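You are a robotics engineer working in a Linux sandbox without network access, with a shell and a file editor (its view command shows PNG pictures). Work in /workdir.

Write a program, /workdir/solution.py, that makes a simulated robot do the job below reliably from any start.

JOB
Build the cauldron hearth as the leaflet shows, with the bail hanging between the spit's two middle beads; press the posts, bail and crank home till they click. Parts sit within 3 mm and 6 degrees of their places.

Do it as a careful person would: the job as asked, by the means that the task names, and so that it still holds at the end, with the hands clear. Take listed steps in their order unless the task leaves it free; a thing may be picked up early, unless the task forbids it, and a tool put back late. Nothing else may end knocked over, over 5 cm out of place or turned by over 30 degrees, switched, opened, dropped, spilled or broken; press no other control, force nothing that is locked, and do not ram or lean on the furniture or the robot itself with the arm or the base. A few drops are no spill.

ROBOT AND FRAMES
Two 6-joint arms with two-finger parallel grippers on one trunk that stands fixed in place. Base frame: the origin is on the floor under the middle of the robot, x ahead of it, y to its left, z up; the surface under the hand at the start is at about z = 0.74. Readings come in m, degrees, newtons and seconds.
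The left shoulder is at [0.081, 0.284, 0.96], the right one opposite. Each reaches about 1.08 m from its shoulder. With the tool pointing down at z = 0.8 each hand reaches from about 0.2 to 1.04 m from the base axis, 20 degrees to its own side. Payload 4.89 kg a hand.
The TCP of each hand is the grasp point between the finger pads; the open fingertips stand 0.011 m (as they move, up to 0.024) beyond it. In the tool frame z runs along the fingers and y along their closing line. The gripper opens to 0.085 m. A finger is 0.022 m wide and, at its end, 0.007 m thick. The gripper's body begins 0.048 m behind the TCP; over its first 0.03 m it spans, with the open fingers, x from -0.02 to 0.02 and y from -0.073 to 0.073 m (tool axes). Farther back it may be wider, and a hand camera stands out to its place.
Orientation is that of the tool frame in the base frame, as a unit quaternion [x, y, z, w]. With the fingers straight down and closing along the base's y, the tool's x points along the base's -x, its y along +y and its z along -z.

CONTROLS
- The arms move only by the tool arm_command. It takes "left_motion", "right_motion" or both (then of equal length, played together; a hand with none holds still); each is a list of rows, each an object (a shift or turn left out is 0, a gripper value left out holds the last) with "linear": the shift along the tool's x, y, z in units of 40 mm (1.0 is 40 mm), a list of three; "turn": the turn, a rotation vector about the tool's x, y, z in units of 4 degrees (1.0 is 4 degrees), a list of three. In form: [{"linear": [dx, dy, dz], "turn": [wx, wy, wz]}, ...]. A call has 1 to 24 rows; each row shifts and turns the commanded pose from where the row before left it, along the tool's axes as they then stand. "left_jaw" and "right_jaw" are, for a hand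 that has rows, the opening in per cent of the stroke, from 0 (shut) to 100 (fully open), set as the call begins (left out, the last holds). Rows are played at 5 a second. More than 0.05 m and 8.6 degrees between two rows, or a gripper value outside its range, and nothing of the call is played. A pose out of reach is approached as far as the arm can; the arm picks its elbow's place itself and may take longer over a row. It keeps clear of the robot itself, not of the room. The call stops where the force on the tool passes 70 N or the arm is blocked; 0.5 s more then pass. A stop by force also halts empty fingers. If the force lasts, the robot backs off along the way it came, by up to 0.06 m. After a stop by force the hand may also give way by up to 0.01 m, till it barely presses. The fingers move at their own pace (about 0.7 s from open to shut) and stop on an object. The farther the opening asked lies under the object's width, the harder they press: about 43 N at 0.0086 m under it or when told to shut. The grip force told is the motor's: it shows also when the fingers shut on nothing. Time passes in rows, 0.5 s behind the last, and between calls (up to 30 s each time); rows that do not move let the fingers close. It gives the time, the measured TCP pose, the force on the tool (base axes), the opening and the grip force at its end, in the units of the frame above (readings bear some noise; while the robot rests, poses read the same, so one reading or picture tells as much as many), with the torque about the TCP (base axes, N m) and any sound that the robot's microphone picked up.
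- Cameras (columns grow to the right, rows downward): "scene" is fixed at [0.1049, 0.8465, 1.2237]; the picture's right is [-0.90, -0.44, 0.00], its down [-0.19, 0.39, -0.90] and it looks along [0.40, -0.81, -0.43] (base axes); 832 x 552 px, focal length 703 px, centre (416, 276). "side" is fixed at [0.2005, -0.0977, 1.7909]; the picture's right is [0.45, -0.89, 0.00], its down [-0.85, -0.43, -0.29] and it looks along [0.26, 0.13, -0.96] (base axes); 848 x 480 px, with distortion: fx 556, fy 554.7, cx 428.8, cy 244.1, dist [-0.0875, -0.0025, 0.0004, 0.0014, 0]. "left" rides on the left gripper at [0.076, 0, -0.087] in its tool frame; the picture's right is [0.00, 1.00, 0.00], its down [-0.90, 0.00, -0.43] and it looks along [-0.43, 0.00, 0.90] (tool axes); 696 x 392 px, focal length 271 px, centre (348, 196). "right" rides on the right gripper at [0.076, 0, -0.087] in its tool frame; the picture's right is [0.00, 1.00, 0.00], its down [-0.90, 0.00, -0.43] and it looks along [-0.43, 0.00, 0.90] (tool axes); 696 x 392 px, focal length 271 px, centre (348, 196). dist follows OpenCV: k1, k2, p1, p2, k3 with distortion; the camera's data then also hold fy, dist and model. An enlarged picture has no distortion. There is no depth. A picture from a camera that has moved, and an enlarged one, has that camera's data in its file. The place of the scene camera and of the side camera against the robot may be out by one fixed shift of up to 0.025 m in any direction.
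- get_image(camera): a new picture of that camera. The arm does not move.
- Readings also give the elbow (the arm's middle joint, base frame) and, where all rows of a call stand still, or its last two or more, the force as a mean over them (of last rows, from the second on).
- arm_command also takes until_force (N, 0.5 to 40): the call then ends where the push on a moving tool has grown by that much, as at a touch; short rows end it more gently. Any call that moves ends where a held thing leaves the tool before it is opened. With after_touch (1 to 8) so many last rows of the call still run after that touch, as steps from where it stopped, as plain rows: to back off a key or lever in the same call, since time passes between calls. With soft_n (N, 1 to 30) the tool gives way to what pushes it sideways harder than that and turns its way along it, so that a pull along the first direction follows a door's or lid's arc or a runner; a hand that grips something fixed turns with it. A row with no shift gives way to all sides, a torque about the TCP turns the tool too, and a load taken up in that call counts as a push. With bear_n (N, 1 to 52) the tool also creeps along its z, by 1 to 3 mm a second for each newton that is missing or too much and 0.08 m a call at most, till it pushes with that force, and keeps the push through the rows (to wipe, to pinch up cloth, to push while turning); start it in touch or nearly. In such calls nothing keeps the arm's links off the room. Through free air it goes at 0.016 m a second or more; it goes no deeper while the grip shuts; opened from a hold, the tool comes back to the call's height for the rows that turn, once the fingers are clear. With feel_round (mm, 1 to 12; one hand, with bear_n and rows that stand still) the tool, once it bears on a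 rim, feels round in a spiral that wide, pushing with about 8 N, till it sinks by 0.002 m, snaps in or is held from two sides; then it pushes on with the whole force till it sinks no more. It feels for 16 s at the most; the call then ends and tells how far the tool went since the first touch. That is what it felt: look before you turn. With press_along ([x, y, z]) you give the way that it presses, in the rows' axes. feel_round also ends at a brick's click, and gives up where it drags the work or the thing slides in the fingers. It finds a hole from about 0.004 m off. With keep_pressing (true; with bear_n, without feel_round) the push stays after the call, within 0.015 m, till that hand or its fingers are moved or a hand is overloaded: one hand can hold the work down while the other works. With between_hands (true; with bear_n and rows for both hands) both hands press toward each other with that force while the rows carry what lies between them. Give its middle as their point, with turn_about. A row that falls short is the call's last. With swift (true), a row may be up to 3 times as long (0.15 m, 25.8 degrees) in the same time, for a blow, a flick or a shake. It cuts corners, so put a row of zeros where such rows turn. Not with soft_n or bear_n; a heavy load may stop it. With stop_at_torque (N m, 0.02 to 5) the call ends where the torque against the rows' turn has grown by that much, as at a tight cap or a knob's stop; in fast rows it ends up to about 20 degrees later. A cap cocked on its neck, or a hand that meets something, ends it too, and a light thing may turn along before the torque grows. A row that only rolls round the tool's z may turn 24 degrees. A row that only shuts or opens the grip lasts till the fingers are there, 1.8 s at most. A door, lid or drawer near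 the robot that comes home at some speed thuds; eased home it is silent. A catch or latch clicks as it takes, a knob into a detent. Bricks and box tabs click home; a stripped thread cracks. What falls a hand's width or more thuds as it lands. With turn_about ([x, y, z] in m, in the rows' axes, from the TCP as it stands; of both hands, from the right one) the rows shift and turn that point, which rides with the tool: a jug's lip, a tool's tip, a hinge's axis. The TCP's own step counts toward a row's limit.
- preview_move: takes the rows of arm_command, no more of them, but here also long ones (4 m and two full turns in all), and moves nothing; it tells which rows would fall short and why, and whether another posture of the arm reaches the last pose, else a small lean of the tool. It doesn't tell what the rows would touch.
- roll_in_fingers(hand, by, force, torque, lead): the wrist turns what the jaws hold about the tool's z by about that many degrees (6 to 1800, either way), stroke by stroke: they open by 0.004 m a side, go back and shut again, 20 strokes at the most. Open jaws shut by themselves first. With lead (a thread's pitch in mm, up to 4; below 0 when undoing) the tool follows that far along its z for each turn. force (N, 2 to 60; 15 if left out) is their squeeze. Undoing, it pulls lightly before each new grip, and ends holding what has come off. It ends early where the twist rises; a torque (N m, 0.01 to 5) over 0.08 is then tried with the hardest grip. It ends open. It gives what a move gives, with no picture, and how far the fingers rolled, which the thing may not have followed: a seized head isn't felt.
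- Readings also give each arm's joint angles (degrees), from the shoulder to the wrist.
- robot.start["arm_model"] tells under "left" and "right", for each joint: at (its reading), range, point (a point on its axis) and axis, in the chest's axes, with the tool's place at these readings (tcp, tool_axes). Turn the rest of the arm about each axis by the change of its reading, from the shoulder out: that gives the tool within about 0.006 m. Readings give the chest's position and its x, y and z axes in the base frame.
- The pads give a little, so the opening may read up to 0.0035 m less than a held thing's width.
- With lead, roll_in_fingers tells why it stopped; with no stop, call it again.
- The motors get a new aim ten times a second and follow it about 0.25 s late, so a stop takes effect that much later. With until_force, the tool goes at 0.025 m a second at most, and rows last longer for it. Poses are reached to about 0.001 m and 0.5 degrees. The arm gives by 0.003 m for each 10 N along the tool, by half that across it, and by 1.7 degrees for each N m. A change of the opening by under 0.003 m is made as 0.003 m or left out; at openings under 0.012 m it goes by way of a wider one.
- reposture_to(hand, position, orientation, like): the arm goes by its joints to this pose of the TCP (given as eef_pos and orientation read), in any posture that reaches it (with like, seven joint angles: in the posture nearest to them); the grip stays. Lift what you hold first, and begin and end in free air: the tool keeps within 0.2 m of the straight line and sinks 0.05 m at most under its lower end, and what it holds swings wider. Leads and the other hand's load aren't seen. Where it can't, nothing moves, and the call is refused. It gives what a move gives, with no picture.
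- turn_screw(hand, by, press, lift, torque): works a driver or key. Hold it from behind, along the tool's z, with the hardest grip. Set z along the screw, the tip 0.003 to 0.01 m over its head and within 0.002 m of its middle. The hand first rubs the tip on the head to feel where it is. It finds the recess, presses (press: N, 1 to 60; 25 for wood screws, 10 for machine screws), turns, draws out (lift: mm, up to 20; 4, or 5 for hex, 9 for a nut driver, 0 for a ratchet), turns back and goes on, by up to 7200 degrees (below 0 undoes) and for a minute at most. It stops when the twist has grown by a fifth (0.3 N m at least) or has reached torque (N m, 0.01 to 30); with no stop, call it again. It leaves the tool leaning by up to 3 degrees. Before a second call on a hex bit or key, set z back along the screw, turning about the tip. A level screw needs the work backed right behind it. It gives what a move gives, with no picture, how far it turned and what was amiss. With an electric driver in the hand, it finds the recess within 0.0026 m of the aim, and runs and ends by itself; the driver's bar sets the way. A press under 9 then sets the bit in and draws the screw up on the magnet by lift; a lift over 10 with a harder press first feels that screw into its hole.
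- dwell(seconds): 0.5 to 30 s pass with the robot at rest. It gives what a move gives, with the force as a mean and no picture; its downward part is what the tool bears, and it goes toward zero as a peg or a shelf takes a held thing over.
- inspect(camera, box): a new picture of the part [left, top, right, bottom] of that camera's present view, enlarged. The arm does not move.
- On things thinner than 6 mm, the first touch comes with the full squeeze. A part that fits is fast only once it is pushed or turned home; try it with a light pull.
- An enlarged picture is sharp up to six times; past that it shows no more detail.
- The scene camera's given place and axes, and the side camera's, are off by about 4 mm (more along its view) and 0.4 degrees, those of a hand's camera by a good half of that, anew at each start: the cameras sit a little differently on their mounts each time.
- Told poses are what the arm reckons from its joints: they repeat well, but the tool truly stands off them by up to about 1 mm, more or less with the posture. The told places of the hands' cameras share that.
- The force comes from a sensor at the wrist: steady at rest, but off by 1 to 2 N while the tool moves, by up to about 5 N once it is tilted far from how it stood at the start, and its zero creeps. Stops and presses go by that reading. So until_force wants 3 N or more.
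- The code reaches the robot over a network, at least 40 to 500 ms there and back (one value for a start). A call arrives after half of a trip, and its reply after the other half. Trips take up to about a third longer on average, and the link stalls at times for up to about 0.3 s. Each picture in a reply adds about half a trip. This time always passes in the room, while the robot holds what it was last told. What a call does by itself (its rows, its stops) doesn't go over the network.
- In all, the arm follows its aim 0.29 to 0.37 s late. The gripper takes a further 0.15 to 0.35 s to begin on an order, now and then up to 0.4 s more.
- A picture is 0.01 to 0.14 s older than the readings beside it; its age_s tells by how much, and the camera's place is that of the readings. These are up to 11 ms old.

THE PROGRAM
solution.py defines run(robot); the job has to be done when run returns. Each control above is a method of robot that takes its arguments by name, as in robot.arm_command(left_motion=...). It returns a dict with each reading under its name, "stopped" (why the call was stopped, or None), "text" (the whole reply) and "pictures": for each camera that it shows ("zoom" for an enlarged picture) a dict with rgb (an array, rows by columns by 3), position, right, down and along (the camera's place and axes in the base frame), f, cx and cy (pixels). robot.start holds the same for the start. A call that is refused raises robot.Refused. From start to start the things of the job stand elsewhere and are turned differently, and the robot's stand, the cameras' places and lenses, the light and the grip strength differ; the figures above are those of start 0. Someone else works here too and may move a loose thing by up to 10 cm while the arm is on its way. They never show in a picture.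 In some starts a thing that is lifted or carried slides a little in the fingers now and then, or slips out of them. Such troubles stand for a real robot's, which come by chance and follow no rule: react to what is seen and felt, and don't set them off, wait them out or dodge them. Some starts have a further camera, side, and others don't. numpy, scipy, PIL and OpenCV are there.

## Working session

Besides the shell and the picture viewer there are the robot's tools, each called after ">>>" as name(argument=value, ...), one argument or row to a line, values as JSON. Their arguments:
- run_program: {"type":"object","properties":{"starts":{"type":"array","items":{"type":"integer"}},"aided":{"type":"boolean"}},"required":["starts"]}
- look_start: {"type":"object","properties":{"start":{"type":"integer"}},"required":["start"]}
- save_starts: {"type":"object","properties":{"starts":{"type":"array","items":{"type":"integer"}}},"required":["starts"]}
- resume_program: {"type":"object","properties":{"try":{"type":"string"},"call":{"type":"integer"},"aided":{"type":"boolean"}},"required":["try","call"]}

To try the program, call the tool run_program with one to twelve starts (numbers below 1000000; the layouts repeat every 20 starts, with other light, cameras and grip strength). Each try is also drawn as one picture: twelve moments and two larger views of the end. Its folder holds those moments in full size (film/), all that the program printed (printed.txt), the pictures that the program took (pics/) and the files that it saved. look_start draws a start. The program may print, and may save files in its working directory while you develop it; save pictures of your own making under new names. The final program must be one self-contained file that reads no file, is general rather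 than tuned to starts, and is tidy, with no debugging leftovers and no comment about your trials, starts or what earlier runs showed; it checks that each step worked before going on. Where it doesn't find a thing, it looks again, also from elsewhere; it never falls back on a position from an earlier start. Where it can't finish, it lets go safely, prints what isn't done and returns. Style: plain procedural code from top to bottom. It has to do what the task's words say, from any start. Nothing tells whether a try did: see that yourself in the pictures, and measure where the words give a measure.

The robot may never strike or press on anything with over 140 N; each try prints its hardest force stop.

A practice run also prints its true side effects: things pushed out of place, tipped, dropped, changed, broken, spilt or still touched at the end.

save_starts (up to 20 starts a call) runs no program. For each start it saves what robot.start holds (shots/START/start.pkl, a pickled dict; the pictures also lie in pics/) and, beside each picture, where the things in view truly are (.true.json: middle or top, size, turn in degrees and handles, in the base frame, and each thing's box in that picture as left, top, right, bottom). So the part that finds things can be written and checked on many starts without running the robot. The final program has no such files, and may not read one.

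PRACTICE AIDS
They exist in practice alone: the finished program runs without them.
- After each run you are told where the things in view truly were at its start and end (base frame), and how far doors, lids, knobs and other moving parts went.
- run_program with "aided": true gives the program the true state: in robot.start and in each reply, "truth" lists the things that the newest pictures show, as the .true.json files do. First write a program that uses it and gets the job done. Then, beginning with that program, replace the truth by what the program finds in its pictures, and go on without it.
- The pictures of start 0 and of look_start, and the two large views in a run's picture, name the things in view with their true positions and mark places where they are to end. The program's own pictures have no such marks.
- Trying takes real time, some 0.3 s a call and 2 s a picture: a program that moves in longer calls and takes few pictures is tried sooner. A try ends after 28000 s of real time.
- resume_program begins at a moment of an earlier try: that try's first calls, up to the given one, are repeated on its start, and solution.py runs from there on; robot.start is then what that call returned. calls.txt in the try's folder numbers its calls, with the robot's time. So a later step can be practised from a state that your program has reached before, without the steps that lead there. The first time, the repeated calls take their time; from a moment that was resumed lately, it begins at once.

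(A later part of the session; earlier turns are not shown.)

```bash
mkdir -p /workdir/dev && cd /workdir/dev && cat > lib0.py <<'EOF'
import numpy as np, cv2, pickle
from scipy.spatial.transform import Rotation as Rot
DOWN = np.diag([-1.0, 1.0, -1.0])
CAM_AT = np.array([0.076, 0, -0.0875])
S = {}
def rot(axis, deg):
    a = np.asarray(axis, float)
    return Rot.from_rotvec(a / np.linalg.norm(a) * np.radians(deg)).as_matrix()
def Rz(d): return rot([0, 0, 1], d)
def Ry(d): return rot([0, 1, 0], d)
def Rx(d): return rot([1, 0, 0], d)
def begin(robot):
    S['robot'] = robot; S['last'] = robot.start; S['n'] = 0
def pose(h):
    r = S['last']
    return np.array(r[h + '_eef_pos']), Rot.from_quat(r[h + '_orientation']).as_matrix()
def rows_to(p0, R0, p1, R1, step=0.04, turn=7.5):
    rv = Rot.from_matrix(R0.T @ R1).as_rotvec()
    n = int(max(1, np.ceil(np.linalg.norm(p1 - p0) / step), np.ceil(np.degrees(np.linalg.norm(rv)) / turn)))
    out = []
    for i in range(n):
        Ri = R0 @ Rot.from_rotvec(rv * i / n).as_matrix()
        out.append({'linear': list(map(float, Ri.T @ (p1 - p0) / n / 0.04)), 'turn': list(map(float, np.degrees(rv) / n / 4))})
    return out
def cmd(h, rows, jaw=None, **kw):
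    kw[h + '_motion'] = rows
    if jaw is not None: kw[h + '_jaw'] = float(np.clip(jaw / 0.085 * 100, 0, 100))
    S['last'] = S['robot'].arm_command(**kw)
    return S['last']
def move(h, p, R=None, jaw=None, step=0.04, **kw):
    p0, R0 = pose(h)
    rows = rows_to(p0, R0, np.asarray(p, float), R0 if R is None else R, step)
    for i in range(0, len(rows), 24):
        r = cmd(h, rows[i:i + 24], jaw, **kw)
        if r['stopped']: break
    return r
def cam_to(h, c, R, **kw):
    return move(h, np.asarray(c) - R @ CAM_AT, R, **kw)
def save(name, pic):
    pickle.dump(pic, open(name + '.pkl', 'wb'))
def snap(h, name):
    r = S['robot'].get_image(camera=h)
    pic = dict(r['pictures'][h]); pic['tcp'] = pose(h) if h in ('left', 'right') else None; pic['truth'] = r.get('truth')
    save(name, pic); return pic
def zoom(h, box, name):
    r = S['robot'].inspect(camera=h, box=[int(b) for b in box])
    pic = dict(r['pictures']['zoom']); pic['tcp'] = pose(h) if h in ('left', 'right') else None; pic['truth'] = r.get('truth')
    save(name, pic); return pic
def project(pic, P):
    d = np.asarray(P, float) - pic['position']
    z = d @ pic['along']
    return np.stack([pic['cx'] + pic['f'] * (d @ pic['right']) / z, pic['cy'] + pic['f'] * (d @ pic['down']) / z], -1)
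def ray(pic, uv):
    uv = np.asarray(uv, float)
    return pic['along'] + ((uv[..., :1] - pic['cx']) * pic['right'] + (uv[..., 1:] - pic['cy']) * pic['down']) / pic['f']
def on_z(pic, uv, z):
    d = ray(pic, uv)
    return pic['position'] + d * ((z - pic['position'][2]) / d[..., 2:])
EOF
cat > e1.py <<'EOF'
def run(robot):
    begin(robot)
    print(robot.start.keys()); print(robot.start.get('truth'))
    R = Ry(-29.5) @ DOWN
    r = cam_to('right', [0.42, 0.04, 1.06], R)
    print(r['text']); print({k: v for k, v in r.items() if k not in ('pictures', 'text')}); print(list(r['pictures']))
    snap('right', 'leaf')
    k = 0
    for top in (20, 110, 200):
        for left in (170, 290, 410):
            z = zoom('right', [left, top, left + 130, top + 100], f'leaf{k}'); k += 1
    print({a: (b if a != 'rgb' else b.shape) for a, b in z.items() if a != 'truth'})
EOF
cat lib0.py e1.py > ../solution.py
```

```text
(no output)
```

>>> run_program(
  starts=[0],
  aided=true,
)

```text
start 0: the program ran to its end; ended at 3 s after 11 calls; force stops 0; side effects: none; picture: runs/002_start0/film.png
truly, at the start (base frame, m): hearth base middle [0.484, 0.038, 0.757], turned -88.0 degrees; fire light middle [0.488, 0.402, 0.762], turned 132.0 degrees; hearth stone middle [0.292, 0.185, 0.753], turned -89.0 degrees; hearth stone middle [0.366, 0.327, 0.753], turned 49.0 degrees; hearth stone middle [0.307, 0.343, 0.753], turned -4.0 degrees; hearth stone middle [0.435, 0.346, 0.753], turned 168.0 degrees; hearth stone middle [0.381, 0.215, 0.753], turned -162.0 degrees; small pumpkin middle [0.308, 0.388, 0.758], turned -127.0 degrees; small pumpkin middle [0.281, 0.233, 0.756], turned 43.0 degrees; toy broom middle [0.552, 0.265, 0.792], turned -88.0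 degrees; headstone middle [0.55, 0.33, 0.771], turned -88.0 degrees; lugged cauldron middle [0.459, -0.138, 0.769], turned 2.0 degrees; potion plug middle [0.545, -0.297, 0.77], turned 156.0 degrees; beaded spit middle [0.349, 0.022, 0.762], turned -178.0 degrees; big spit gear middle [0.296, -0.225, 0.75], turned -141.0 degrees; little spit gear middle [0.3, -0.31, 0.749], turned -63.0 degrees
truly, at the end (base frame, m): hearth base middle [0.484, 0.038, 0.757], turned -88.0 degrees; fire light middle [0.488, 0.402, 0.762], turned 132.0 degrees; hearth stone middle [0.292, 0.185, 0.753], turned -89.0 degrees; hearth stone middle [0.366, 0.327, 0.753], turned 49.0 degrees; hearth stone middle [0.307, 0.343, 0.753], turned -4.0 degrees; hearth stone middle [0.435, 0.346, 0.753], turned 168.0 degrees; hearth stone middle [0.381, 0.215, 0.753], turned -162.0 degrees; small pumpkin middle [0.308, 0.388, 0.758], turned -127.0 degrees; small pumpkin middle [0.281, 0.233, 0.756], turned 43.0 degrees; toy broom middle [0.552, 0.265, 0.792], turned -88.0 degrees; headstone middle [0.55, 0.33, 0.771], turned -88.0 degrees; lugged cauldron middle [0.459, -0.138, 0.769], turned 2.0 degrees; potion plug middle [0.545, -0.297, 0.77], turned 156.0 degrees; beaded spit middle [0.349, 0.022, 0.762], turned -178.0 degrees; big spit gear middle [0.296, -0.225, 0.75], turned -141.0 degrees; little spit gear middle [0.3, -0.31, 0.749], turned -63.0 degrees
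earth stone', 'centre': [0.292, 0.185, 0.753], 'size': [0.022, 0.022, 0.015], 'yaw': -89.0, 'tilt': 0, 'foot_top_z': [0.746, 0.761]}, {'name': 'hearth stone', 'centre': [0.366, 0.327, 0.753], 'size': [0.022, 0.022, 0.015], 'yaw': 49.0, 'tilt': 0, 'foot_top_z': [0.746, 0.761]}, {'name': 'hearth stone', 'centre': [0.307, 0.343, 0.753], 'size': [0.022, 0.022, 0.015], 'yaw': -4.0, 'tilt': 0, 'foot_top_z': [0.746, 0.761]}, {'name': 'hearth stone', 'centre': [0.435, 0.346, 0.753], 'size': [0.022, 0.022, 0.015], 'yaw': 168.0, 'tilt': 0, 'foot_top_z': [0.746, 0.761]}, {'name': 'hearth stone', 'centre': [0.381, 0.215, 0.753], 'size': [0.022, 0.022, 0.015], 'yaw': -162.0, 'tilt': 0, 'foot_top_z': [0.746, 0.761]}, {'name': 'small pumpkin', 'centre': [0.308, 0.388, 0.758], 'size': [0.028, 0.028, 0.025], 'yaw': -127.0, 'tilt': 0, 'foot_top_z': [0.746, 0.771]}, {'name': 'small pumpkin', 'centre': [0.281, 0.233, 0.756], 'size': [0.028, 0.028, 0.025], 'yaw': 43.0, 'tilt': 22, 'foot_top_z': [0.738, 0.775]}, {'name': 'toy broom', 'centre': [0.552, 0.265, 0.792], 'size': [0.021, 0.021, 0.092], 'yaw': -88.0, 'tilt': 0, 'foot_top_z': [0.746, 0.838]}, {'name': 'headstone', 'centre': [0.55, 0.33, 0.771], 'size': [0.028, 0.006, 0.05], 'yaw': -88.0, 'tilt': 0, 'foot_top_z': [0.746, 0.795]}, {'name': 'lugged cauldron', 'centre': [0.459, -0.138, 0.769], 'size': [0.073, 0.058, 0.047], 'yaw': 2.0, 'tilt': 0, 'foot_top_z': [0.746, 0.793]}, {'name': 'potion plug', 'centre': [0.545, -0.297, 0.77], 'size': [0.039, 0.039, 0.048], 'yaw': 156.0, 'tilt': 0, 'foot_top_z': [0.746, 0.794]}, {'name': 'beaded spit', 'centre': [0.349, 0.022, 0.762], 'size': [0.012, 0.012, 0.192], 'yaw': -178.0, 'tilt': 90, 'foot_top_z': [0.756, 0.767]}, {'name': 'big spit gear', 'centre': [0.296, -0.225, 0.75], 'size': [0.037, 0.036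, 0.01], 'yaw': -141.0, 'tilt': 14, 'foot_top_z': [0.738, 0.761]}, {'name': 'little spit gear', 'centre': [0.3, -0.31, 0.749], 'size': [0.025, 0.024, 0.01], 'yaw': -63.0, 'tilt': 21, 'foot_top_z': [0.739, 0.76]}]}
[]
{'position': array([0.4203, 0.0394, 1.0601]), 'right': array([0.0026, 1.    , 0.    ]), 'down': array([ 0.5764, -0.0015,  0.8171]), 'along': array([ 0.8171, -0.0021, -0.5764]), 'f': 1064.1, 'cx': -149.8, 'cy': -15.7, 'age_s': 0.112, 'rgb': (392, 696, 3), 'tcp': (array([0.5293, 0.0391, 1.0213]), array([[-8.72106753e-01,  4.37346035e-03,  4.89296111e-01],
       [ 3.36250971e-03,  9.99990010e-01, -2.94494315e-03],
       [-4.89304102e-01, -9.23041883e-04, -8.72112747e-01]]))}
```

```bash
cd /workdir; ls -R runs | head -60; head -c 1800 runs/002_start0/printed.txt | tail -c 600; grep -A22 "^time_s" runs/002_start0/printed.txt | cut -c1-300; cat runs/002_start0/calls.txt
```

```text
runs:
002_start0

runs/002_start0:
calls.txt
film
film.png
leaf.pkl
leaf0.pkl
leaf1.pkl
leaf2.pkl
leaf3.pkl
leaf4.pkl
leaf5.pkl
leaf6.pkl
leaf7.pkl
leaf8.pkl
pics
printed.txt
solution.py

runs/002_start0/film:
00_0s.png
01_0s.png
02_0s.png
03_0s.png
04_0s.png
05_0s.png
06_3s.png
07_3s.png
08_3s.png
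09_3s.png
10_3s.png
11_3s.png

runs/002_start0/pics:
000_left.json
000_left.png
000_right.json
000_right.png
000_scene.json
000_scene.png
000_side.json
000_side.png
002_right.json
002_right.png
003_zoom.json
003_zoom.png
004_zoom.json
004_zoom.png
005_zoom.json
005_zoom.png
006_zoom.json
006_zoom.png
007_zoom.json
007_zoom.png
008_zoom.json
008_zoom.png
009_zoom.json
009_zoom.png
 [0.022, 0.022, 0.015], 'yaw': 168.0, 'tilt': 0, 'foot_top_z': [0.746, 0.761]}, {'name': 'hearth stone', 'centre': [0.381, 0.215, 0.753], 'size': [0.022, 0.022, 0.015], 'yaw': -162.0, 'tilt': 0, 'foot_top_z': [0.746, 0.761]}, {'name': 'small pumpkin', 'centre': [0.308, 0.388, 0.758], 'size': [0.028, 0.028, 0.025], 'yaw': -127.0, 'tilt': 0, 'foot_top_z': [0.746, 0.771]}, {'name': 'small pumpkin', 'centre': [0.281, 0.233, 0.756], 'size': [0.028, 0.028, 0.025], 'yaw': 43.0, 'tilt': 22, 'foot_top_z': [0.738, 0.775]}, {'name': 'toy broom', 'centre': [0.552, 0.265, 0.792], 'size': [0.021, 0.021, 0.0time_s: 1.5
left_eef_pos: [0.5653, 0.3636, 1.0493]
left_orientation: [0.0, 1.0, 0.0, 0.0]
left_wrist_force: [0.1, -0.1, 0.0]
left_moment: [0.01, 0.02, 0.01]
left_gripper_width: 0.0853
left_gripper_force: 0.1
left_joint angles: [-8.9, 1.3, 0.0, 102.5, 103.8, 90.0, -8.9]
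left_elbow: [0.0709, 0.415, 1.3849]
right_eef_pos: [0.5293, 0.0391, 1.0213]
right_orientation: [0.002, 0.968, -0.001, 0.253]
right_wrist_force: [-0.6, 1.4, 2.1]
right_moment: [-0.14, 0.06, -0.06]
right_gripper_width: 0.0853
right_gripper_force: 0.1
right_joint angles: [39.3, 16.4, 0.0, 100.0, 139.8, 108.3, 35.7]
right_elbow: [0.149, -0.3382, 1.368]
right joints allow a turn about the tool's z of: [140.0, -210.0]
chest position: [-0.0001, -0.0, 0.9599]
chest axes: [[1.0, 0.0, 0.0001], [0.0, 1.0, 0.0001], [-0.0001, -0.0001, 1.0]]
{'stopped': None, 'time_s': 1.5, 'left_eef_pos': [0.5653, 0.3636, 1.0493], 'left_orientation': [0.0, 1.0, 0.0, 0.0], 'left_wrist_force': [0.1, -0.1, 0.0], 'left_moment': [0.01, 0.02, 0.01], 'left_gripper_width': 0.0853, 'left_gripper_force': 0.1, 'left_joint angles': [-8.9, 1.3, 0.0, 102.5, 103.8, 9
[]
{'position': array([0.4203, 0.0394, 1.0601]), 'right': array([0.0026, 1.    , 0.    ]), 'down': array([ 0.5764, -0.0015,  0.8171]), 'along': array([ 0.8171, -0.0021, -0.5764]), 'f': 1064.1, 'cx': -149.8, 'cy': -15.7, 'age_s': 0.112, 'rgb': (392, 696, 3), 'tcp': (array([0.5293, 0.0391, 1.0213]), arra
1 1.5 s arm_command
2 1.6 s get_image
3 1.8 s inspect
4 1.9 s inspect
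5 2.1 s inspect
6 2.2 s inspect
7 2.4 s inspect
8 2.5 s inspect
9 2.7 s inspect
10 2.9 s inspect
11 3.0 s inspect
```

View /workdir/runs/002_start0/pics/002_right.png

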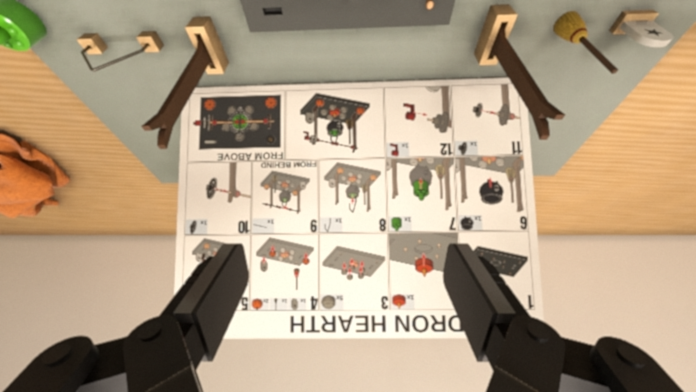

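View /workdir/runs/002_start0/pics/007_zoom.png

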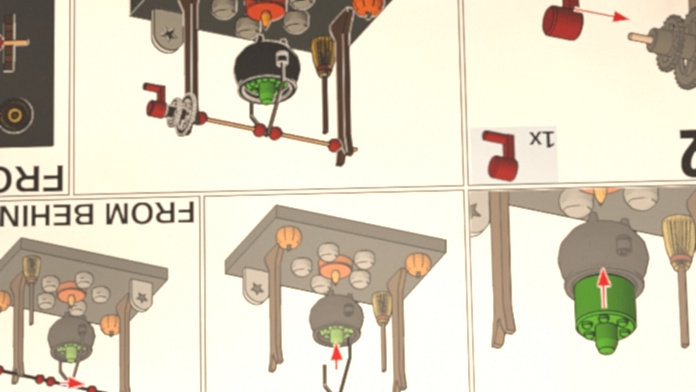

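View /workdir/runs/002_start0/film.png

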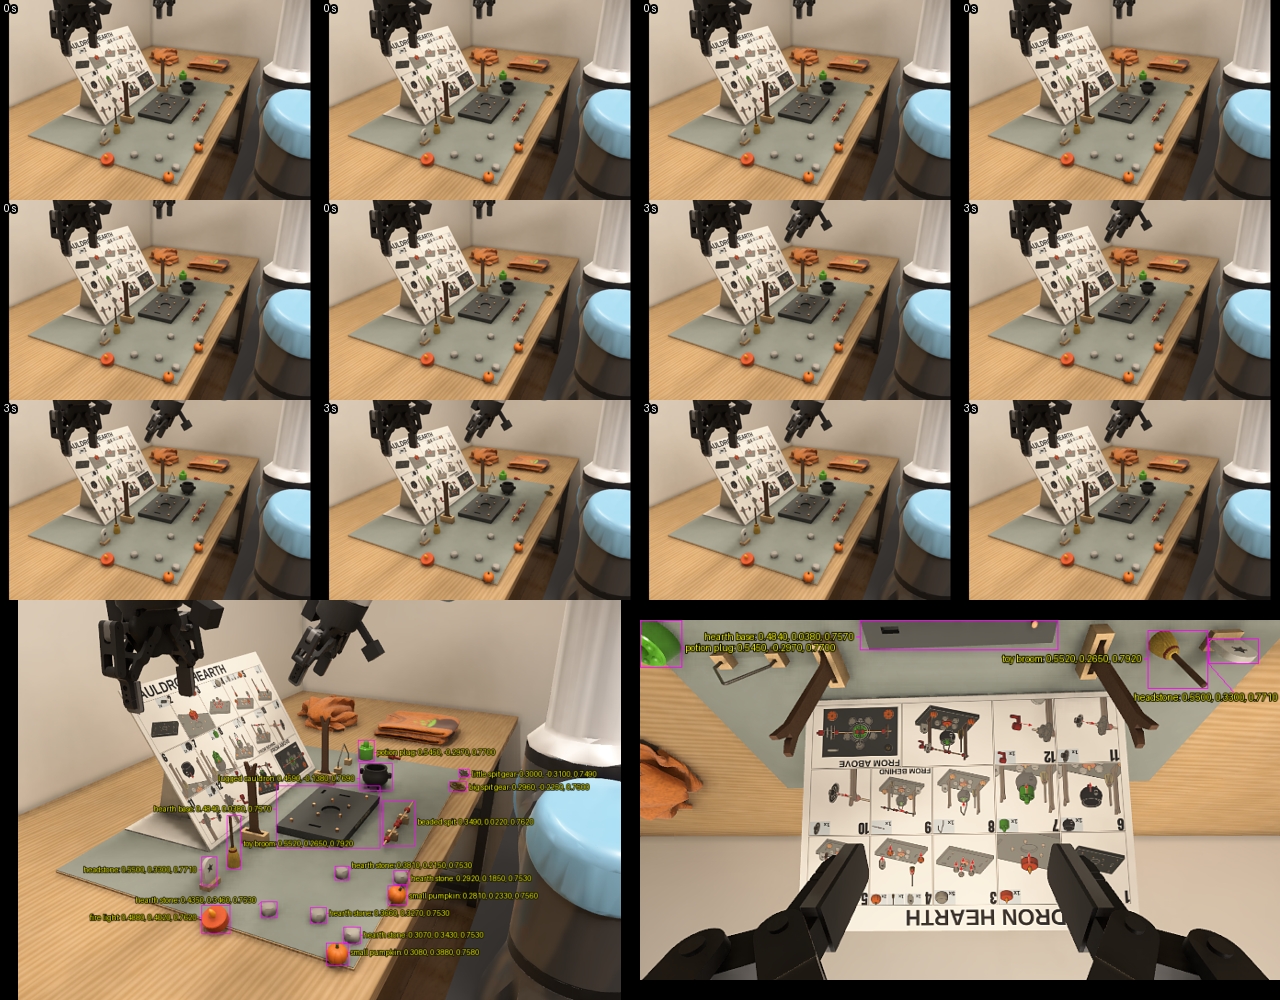

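```bash
cd /workdir/dev; cat > t.py <<'EOF'
from lib0 import *
p=pickle.load(open('../runs/002_start0/leaf.pkl','rb'))
a=on_z(p,np.array([[183,89],[517,79.]]),0.749); print(a,np.linalg.norm(a[0]-a[1]))
w=np.linalg.norm(a[0]-a[1])
r=ray(p,np.array([[172,337],[544,339.]]))
t=w/np.linalg.norm(r[0]-r[1]); print(p['position']+t*r)
EOF
python3 t.py
```

```text
[[ 0.62371499 -0.17199162  0.749     ]
 [ 0.61095471  0.24699307  0.749     ]] 0.4191789568635121
[[ 0.76090926 -0.15976813  1.01378005]
 [ 0.76354981  0.25940063  1.0150344 ]]
```

```bash
cd /workdir/dev; cat > e1.py <<'EOF'
def run(robot):
    begin(robot)
    O=np.array([0.617,0.038,0.749]); U=np.array([0.035,-1,0]); U/=np.linalg.norm(U); V=np.array([0.145,0.005,0.265]); V/=np.linalg.norm(V); N=np.cross(U,V)
    R = Ry(-29.5) @ DOWN
    k=0
    for v in (0.225,0.135,0.045):
        cam_to('right', O+V*max(v+0.05,0.16)+N*0.23, R)
        pic=snap('right', f'leafw{k}')
        for u in (-0.16,-0.08,0,0.08,0.16) if v>0.1 else (-0.16,-0.08,0.02,0.14):
            c=project(pic,O+V*v+U*u)
            z = zoom('right', [max(0,c[0]-103), max(0,c[1]-58), c[0]+103, c[1]+58], f'leaf{k}'); k += 1
EOF
cat lib0.py e1.py > ../solution.py
```

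```text
(no output)
```

>>> run_program(
  starts=[0],
)

```text
start 0: the program ran to its end; ended at 7 s after 20 calls; force stops 0; side effects: none; picture: runs/003_start0/film.png
truly, at the start (base frame, m): hearth base middle [0.484, 0.038, 0.757], turned -88.0 degrees; fire light middle [0.488, 0.402, 0.762], turned 132.0 degrees; hearth stone middle [0.292, 0.185, 0.753], turned -89.0 degrees; hearth stone middle [0.366, 0.327, 0.753], turned 49.0 degrees; hearth stone middle [0.307, 0.343, 0.753], turned -4.0 degrees; hearth stone middle [0.435, 0.346, 0.753], turned 168.0 degrees; hearth stone middle [0.381, 0.215, 0.753], turned -162.0 degrees; small pumpkin middle [0.308, 0.388, 0.758], turned -127.0 degrees; small pumpkin middle [0.281, 0.233, 0.756], turned 43.0 degrees; toy broom middle [0.552, 0.265, 0.792], turned -88.0 degrees; headstone middle [0.55, 0.33, 0.771], turned -88.0 degrees; lugged cauldron middle [0.459, -0.138, 0.769], turned 2.0 degrees; potion plug middle [0.545, -0.297, 0.77], turned 156.0 degrees; beaded spit middle [0.349, 0.022, 0.762], turned -178.0 degrees; big spit gear middle [0.296, -0.225, 0.75], turned -141.0 degrees; little spit gear middle [0.3, -0.31, 0.749], turned -63.0 degrees
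truly, at the end (base frame, m): hearth base middle [0.484, 0.038, 0.757], turned -88.0 degrees; fire light middle [0.488, 0.402, 0.762], turned 132.0 degrees; hearth stone middle [0.292, 0.185, 0.753], turned -89.0 degrees; hearth stone middle [0.366, 0.327, 0.753], turned 49.0 degrees; hearth stone middle [0.307, 0.343, 0.753], turned -4.0 degrees; hearth stone middle [0.435, 0.346, 0.753], turned 168.0 degrees; hearth stone middle [0.381, 0.215, 0.753], turned -162.0 degrees; small pumpkin middle [0.308, 0.388, 0.758], turned -127.0 degrees; small pumpkin middle [0.281, 0.233, 0.756], turned 43.0 degrees; toy broom middle [0.552, 0.265, 0.792], turned -88.0 degrees; headstone middle [0.55, 0.33, 0.771], turned -88.0 degrees; lugged cauldron middle [0.459, -0.138, 0.769], turned 2.0 degrees; potion plug middle [0.545, -0.297, 0.77], turned 156.0 degrees; beaded spit middle [0.349, 0.022, 0.762], turned -178.0 degrees; big spit gear middle [0.296, -0.225, 0.75], turned -141.0 degrees; little spit gear middle [0.3, -0.31, 0.749], turned -63.0 degrees
```

```bash
cd /workdir/dev; cat > t.py <<'EOF'
from lib0 import *
ims=[]
for k in range(14):
    p=pickle.load(open(f'../runs/003_start0/leaf{k}.pkl','rb'))
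    im=p['rgb'][::-1,::-1,::-1]
    im=im[:,110:586] if k<12 else im[:,110:586]
    ims.append(cv2.resize(im,None,fx=1.4,fy=1.4,interpolation=cv2.INTER_CUBIC))
ims.append(np.zeros_like(ims[0]))
cv2.imwrite('/tmp/a.png',np.vstack([np.hstack(ims[0:3]),np.hstack(ims[3:6]),np.hstack(ims[6:9])]))
cv2.imwrite('/tmp/b.png',np.vstack([np.hstack(ims[9:12]),np.hstack(ims[12:15])]))
EOF
python3 t.py
```

```text
(no output)
```

View /tmp/a.png

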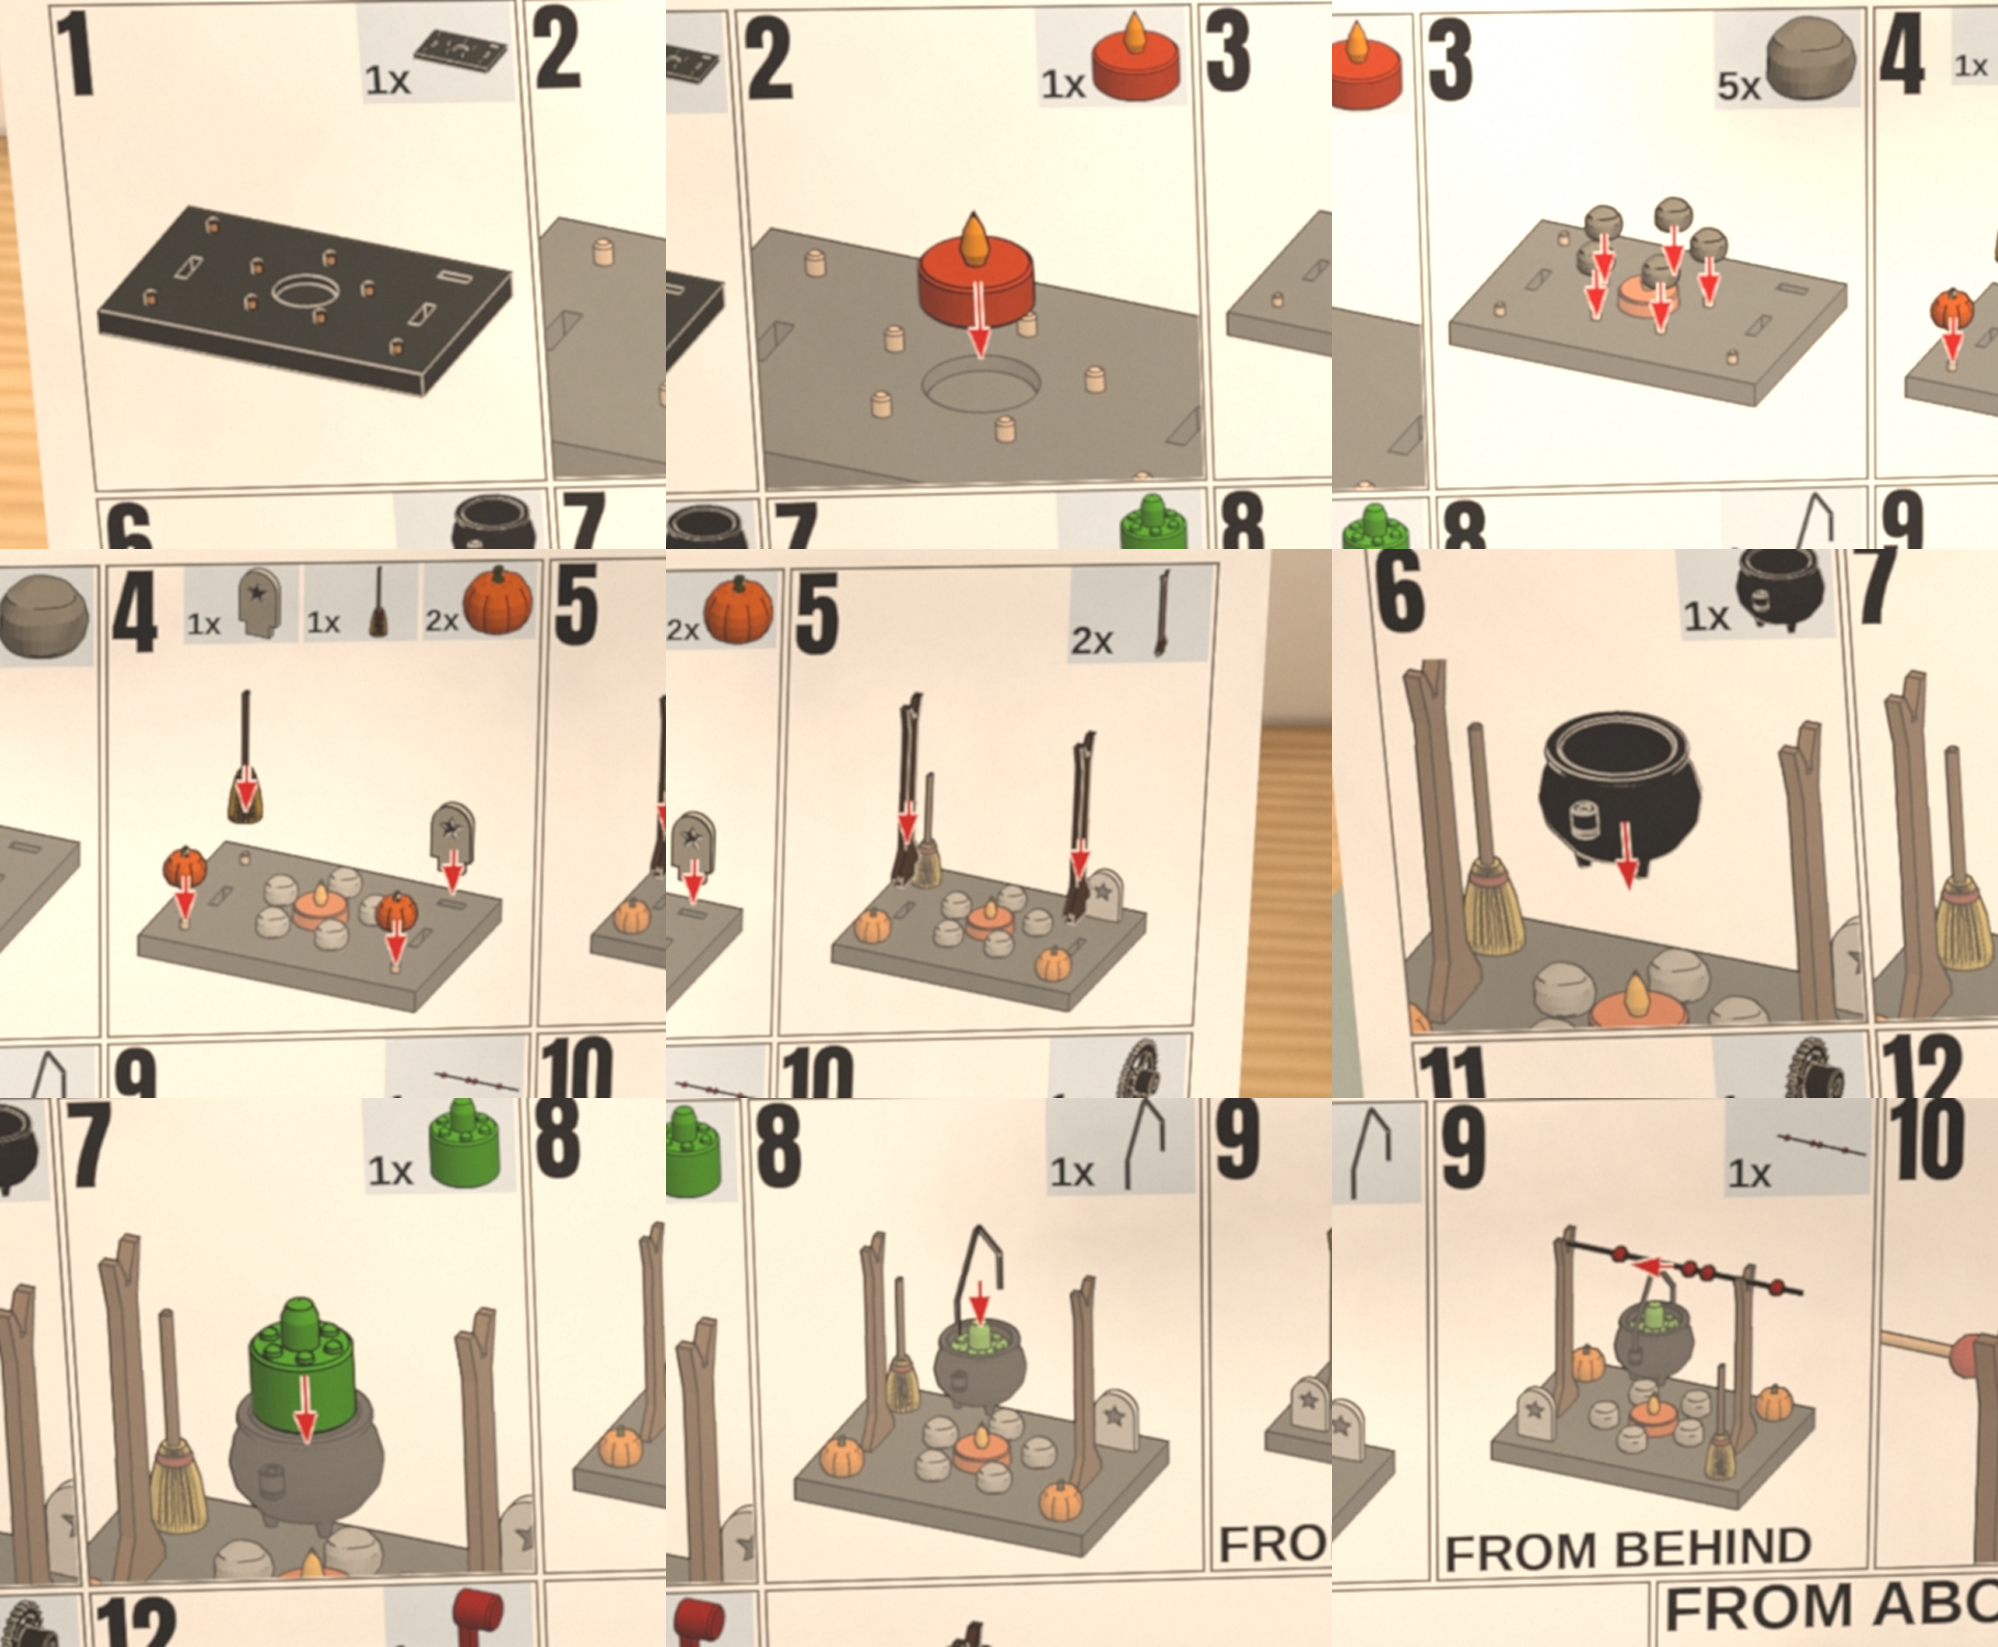

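View /tmp/b.png

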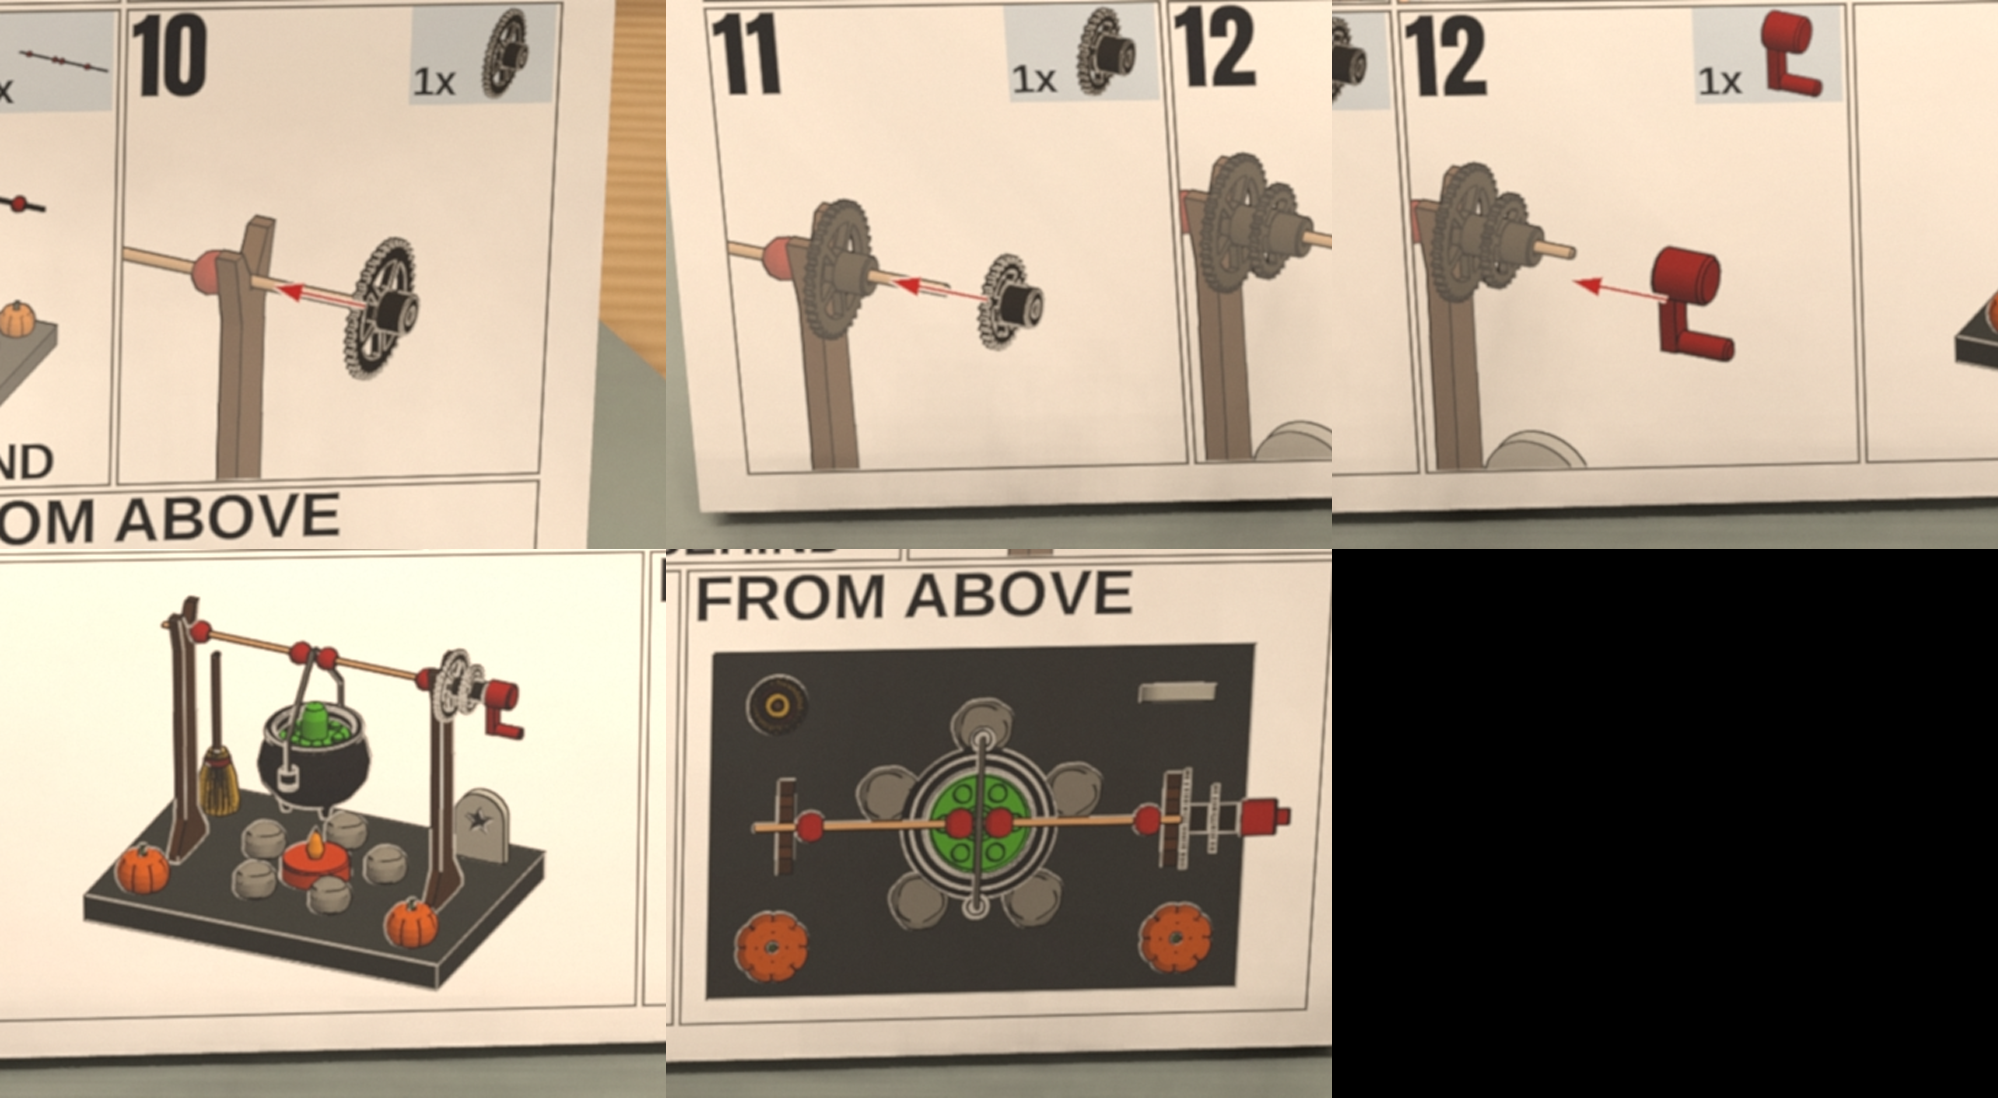

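```bash
cd /workdir/dev; cat >> lib0.py <<'EOF'
def zoom_at(h, P, half, name):
    """half: half height of the view in m"""
    p, R = pose(h)
    c = p + R @ CAM_AT
    pic = dict(position=c, right=R @ [0, 1, 0], down=R @ [-0.9027, 0, -0.4302], along=R @ [-0.4302, 0, 0.9027], f=271.4, cx=348, cy=196)
    u, v = project(pic, P)
    hh = max(32.7, half * 271.4 / ((np.asarray(P) - c) @ pic['along'])); hw = hh * 696 / 392
    u = np.clip(u, hw, 696 - hw); v = np.clip(v, hh, 392 - hh)
    return zoom(h, np.round([u - hw, v - hh, u + hw, v + hh]), name)
def view(h, P, dist, tilt, yaw, half, name, off=12):
    """camera looks at P along a ray 'tilt' from straight down, heading yaw"""
    R = Rz(yaw) @ Ry(-(tilt - 25.5 + off)) @ DOWN
    d = Rz(yaw) @ np.array([np.sin(np.radians(tilt)), 0, -np.cos(np.radians(tilt))])
    r = cam_to(h, np.asarray(P) - d * dist, R)
    if r['stopped']: print(name, r['stopped'])
    cmd(h, [{}])
    return zoom_at(h, P, half, name)
EOF
cat > e1.py <<'EOF'
def run(robot):
    begin(robot)
    h='right'
    view(h,[0.484,0.038,0.762],0.26,0,0,0.075,'base_top',25.5)
    for i,(x,y) in enumerate([(0.45,0.0),(0.52,0.0),(0.45,0.08),(0.52,0.08),(0.484,0.038)]):
        zoom_at(h,[x,y,0.762],0.04,f'base_z{i}')
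    view(h,[0.459,-0.138,0.78],0.22,0,0,0.045,'caul_top',25.5)
    view(h,[0.349,0.022,0.762],0.22,0,0,0.06,'spit_top',25.5)
    view(h,[0.296,-0.225,0.75],0.16,0,0,0.0,'big_top',25.5)
    view(h,[0.3,-0.31,0.75],0.16,0,0,0.0,'little_top',25.5)
    view(h,[0.48,-0.335,0.745],0.16,0,0,0.0,'crank_top',25.5)
    view(h,[0.545,-0.297,0.77],0.2,0,0,0.0,'plug_top',25.5)
    view(h,[0.57,-0.19,0.77],0.24,0,0,0.04,'bail_top',25.5)
    view(h,[0.57,-0.19,0.78],0.24,62,0,0.045,'bail_side')
    zoom_at(h,[0.545,-0.297,0.77],0.03,'plug_side')
    view(h,[0.57,-0.11,0.82],0.26,66,0,0.09,'post_front')
    view(h,[0.459,-0.138,0.77],0.24,62,0,0.035,'caul_front')
    view(h,[0.459,-0.138,0.77],0.24,62,80,0.035,'caul_side')
    view(h,[0.565,-0.11,0.82],0.26,66,70,0.09,'post_side')
    zoom_at(h,[0.565,-0.11,0.88],0.0,'post_side_top')
    zoom_at(h,[0.565,-0.11,0.77],0.0,'post_side_bot')
    view(h,[0.48,-0.335,0.745],0.2,50,70,0.0,'crank_a')
    view(h,[0.48,-0.335,0.745],0.2,50,0,0.0,'crank_b')
    view(h,[0.349,0.022,0.762],0.2,45,0,0.06,'spit_side')
    view(h,[0.296,-0.225,0.75],0.2,50,70,0.0,'big_side')
    zoom_at(h,[0.3,-0.31,0.75],0.0,'little_side')
    move(h,[0.4,-0.3,1.0],DOWN)
    h='left'
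    view(h,[0.552,0.265,0.79],0.24,62,0,0.055,'broom')
    zoom_at(h,[0.55,0.33,0.77],0.0,'head')
    zoom_at(h,[0.488,0.402,0.76],0.0,'fire')
    zoom_at(h,[0.435,0.346,0.753],0.0,'stone')
    view(h,[0.308,0.388,0.758],0.18,55,-80,0.0,'pumpkin')
    view(h,[0.55,0.33,0.77],0.22,55,-70,0.0,'head_side')
    move(h,[0.4,0.35,1.0],DOWN)
    view(h,[0.55,0.33,0.77],0.22,0,0,0.0,'head_top',25.5)
    view(h,[0.435,0.346,0.753],0.16,0,0,0.0,'stone_top',25.5)
    view(h,[0.308,0.388,0.758],0.16,0,0,0.0,'pumpkin_top',25.5)
EOF
cat lib0.py e1.py > ../solution.py
cat > mont.py <<'EOF'
import sys,pickle,cv2,numpy as np
d=sys.argv[1]; cols=int(sys.argv[2]); ims=[]
for n in sys.argv[3:]:
    try:
        im=pickle.load(open(f'{d}/{n}.pkl','rb'))['rgb'][::-1,::-1,::-1].copy()
    except FileNotFoundError:
        im=np.zeros((392,696,3),np.uint8)
    im=(255*(im/255.)**0.75).astype(np.uint8)
    cv2.putText(im,n,(5,20),0,0.6,(255,0,0),2); ims.append(im)
while len(ims)%cols: ims.append(np.zeros_like(ims[0]))
cv2.imwrite('/tmp/a.png',np.vstack([np.hstack(ims[i:i+cols]) for i in range(0,len(ims),cols)]))
EOF
```

```text
(no output)
```

>>> run_program(
  starts=[0],
)

```text
start 0: the program ran to its end; ended at 65 s after 83 calls; force stops 0; side effects: none; picture: runs/004_start0/film.png
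truly, at the start (base frame, m): hearth base middle [0.484, 0.038, 0.757], turned -88.0 degrees; fire light middle [0.488, 0.402, 0.762], turned 132.0 degrees; hearth stone middle [0.292, 0.185, 0.753], turned -89.0 degrees; hearth stone middle [0.366, 0.327, 0.753], turned 49.0 degrees; hearth stone middle [0.307, 0.343, 0.753], turned -4.0 degrees; hearth stone middle [0.435, 0.346, 0.753], turned 168.0 degrees; hearth stone middle [0.381, 0.215, 0.753], turned -162.0 degrees; small pumpkin middle [0.308, 0.388, 0.758], turned -127.0 degrees; small pumpkin middle [0.281, 0.233, 0.756], turned 43.0 degrees; toy broom middle [0.552, 0.265, 0.792], turned -88.0 degrees; headstone middle [0.55, 0.33, 0.771], turned -88.0 degrees; lugged cauldron middle [0.459, -0.138, 0.769], turned 2.0 degrees; potion plug middle [0.545, -0.297, 0.77], turned 156.0 degrees; beaded spit middle [0.349, 0.022, 0.762], turned -178.0 degrees; big spit gear middle [0.296, -0.225, 0.75], turned -141.0 degrees; little spit gear middle [0.3, -0.31, 0.749], turned -63.0 degrees
truly, at the end (base frame, m): hearth base middle [0.484, 0.038, 0.757], turned -88.0 degrees; fire light middle [0.488, 0.402, 0.762], turned 132.0 degrees; hearth stone middle [0.292, 0.185, 0.753], turned -89.0 degrees; hearth stone middle [0.366, 0.327, 0.753], turned 49.0 degrees; hearth stone middle [0.307, 0.343, 0.753], turned -4.0 degrees; hearth stone middle [0.435, 0.346, 0.753], turned 168.0 degrees; hearth stone middle [0.381, 0.215, 0.753], turned -162.0 degrees; small pumpkin middle [0.308, 0.388, 0.758], turned -127.0 degrees; small pumpkin middle [0.281, 0.233, 0.756], turned 43.0 degrees; toy broom middle [0.552, 0.265, 0.792], turned -88.0 degrees; headstone middle [0.55, 0.33, 0.771], turned -88.0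 degrees; lugged cauldron middle [0.459, -0.138, 0.769], turned 2.0 degrees; potion plug middle [0.545, -0.297, 0.77], turned 156.0 degrees; beaded spit middle [0.349, 0.022, 0.762], turned -178.0 degrees; big spit gear middle [0.296, -0.225, 0.75], turned -141.0 degrees; little spit gear middle [0.3, -0.31, 0.749], turned -63.0 degrees
```

```bash
cd /workdir/dev; python3 mont.py ../runs/004_start0 3 base_top base_z4 base_z2 caul_top spit_top big_top little_top crank_top plug_top bail_top bail_side plug_side; cp /tmp/a.png /tmp/b.png;  python3 mont.py ../runs/004_start0 3 post_front caul_front caul_side post_side post_side_top post_side_bot crank_a crank_b spit_side big_side little_side broom; cp /tmp/a.png /tmp/c.png; python3 mont.py ../runs/004_start0 3 head fire stone pumpkin head_side head_top stone_top pumpkin_top
```

```text
(no output)
```

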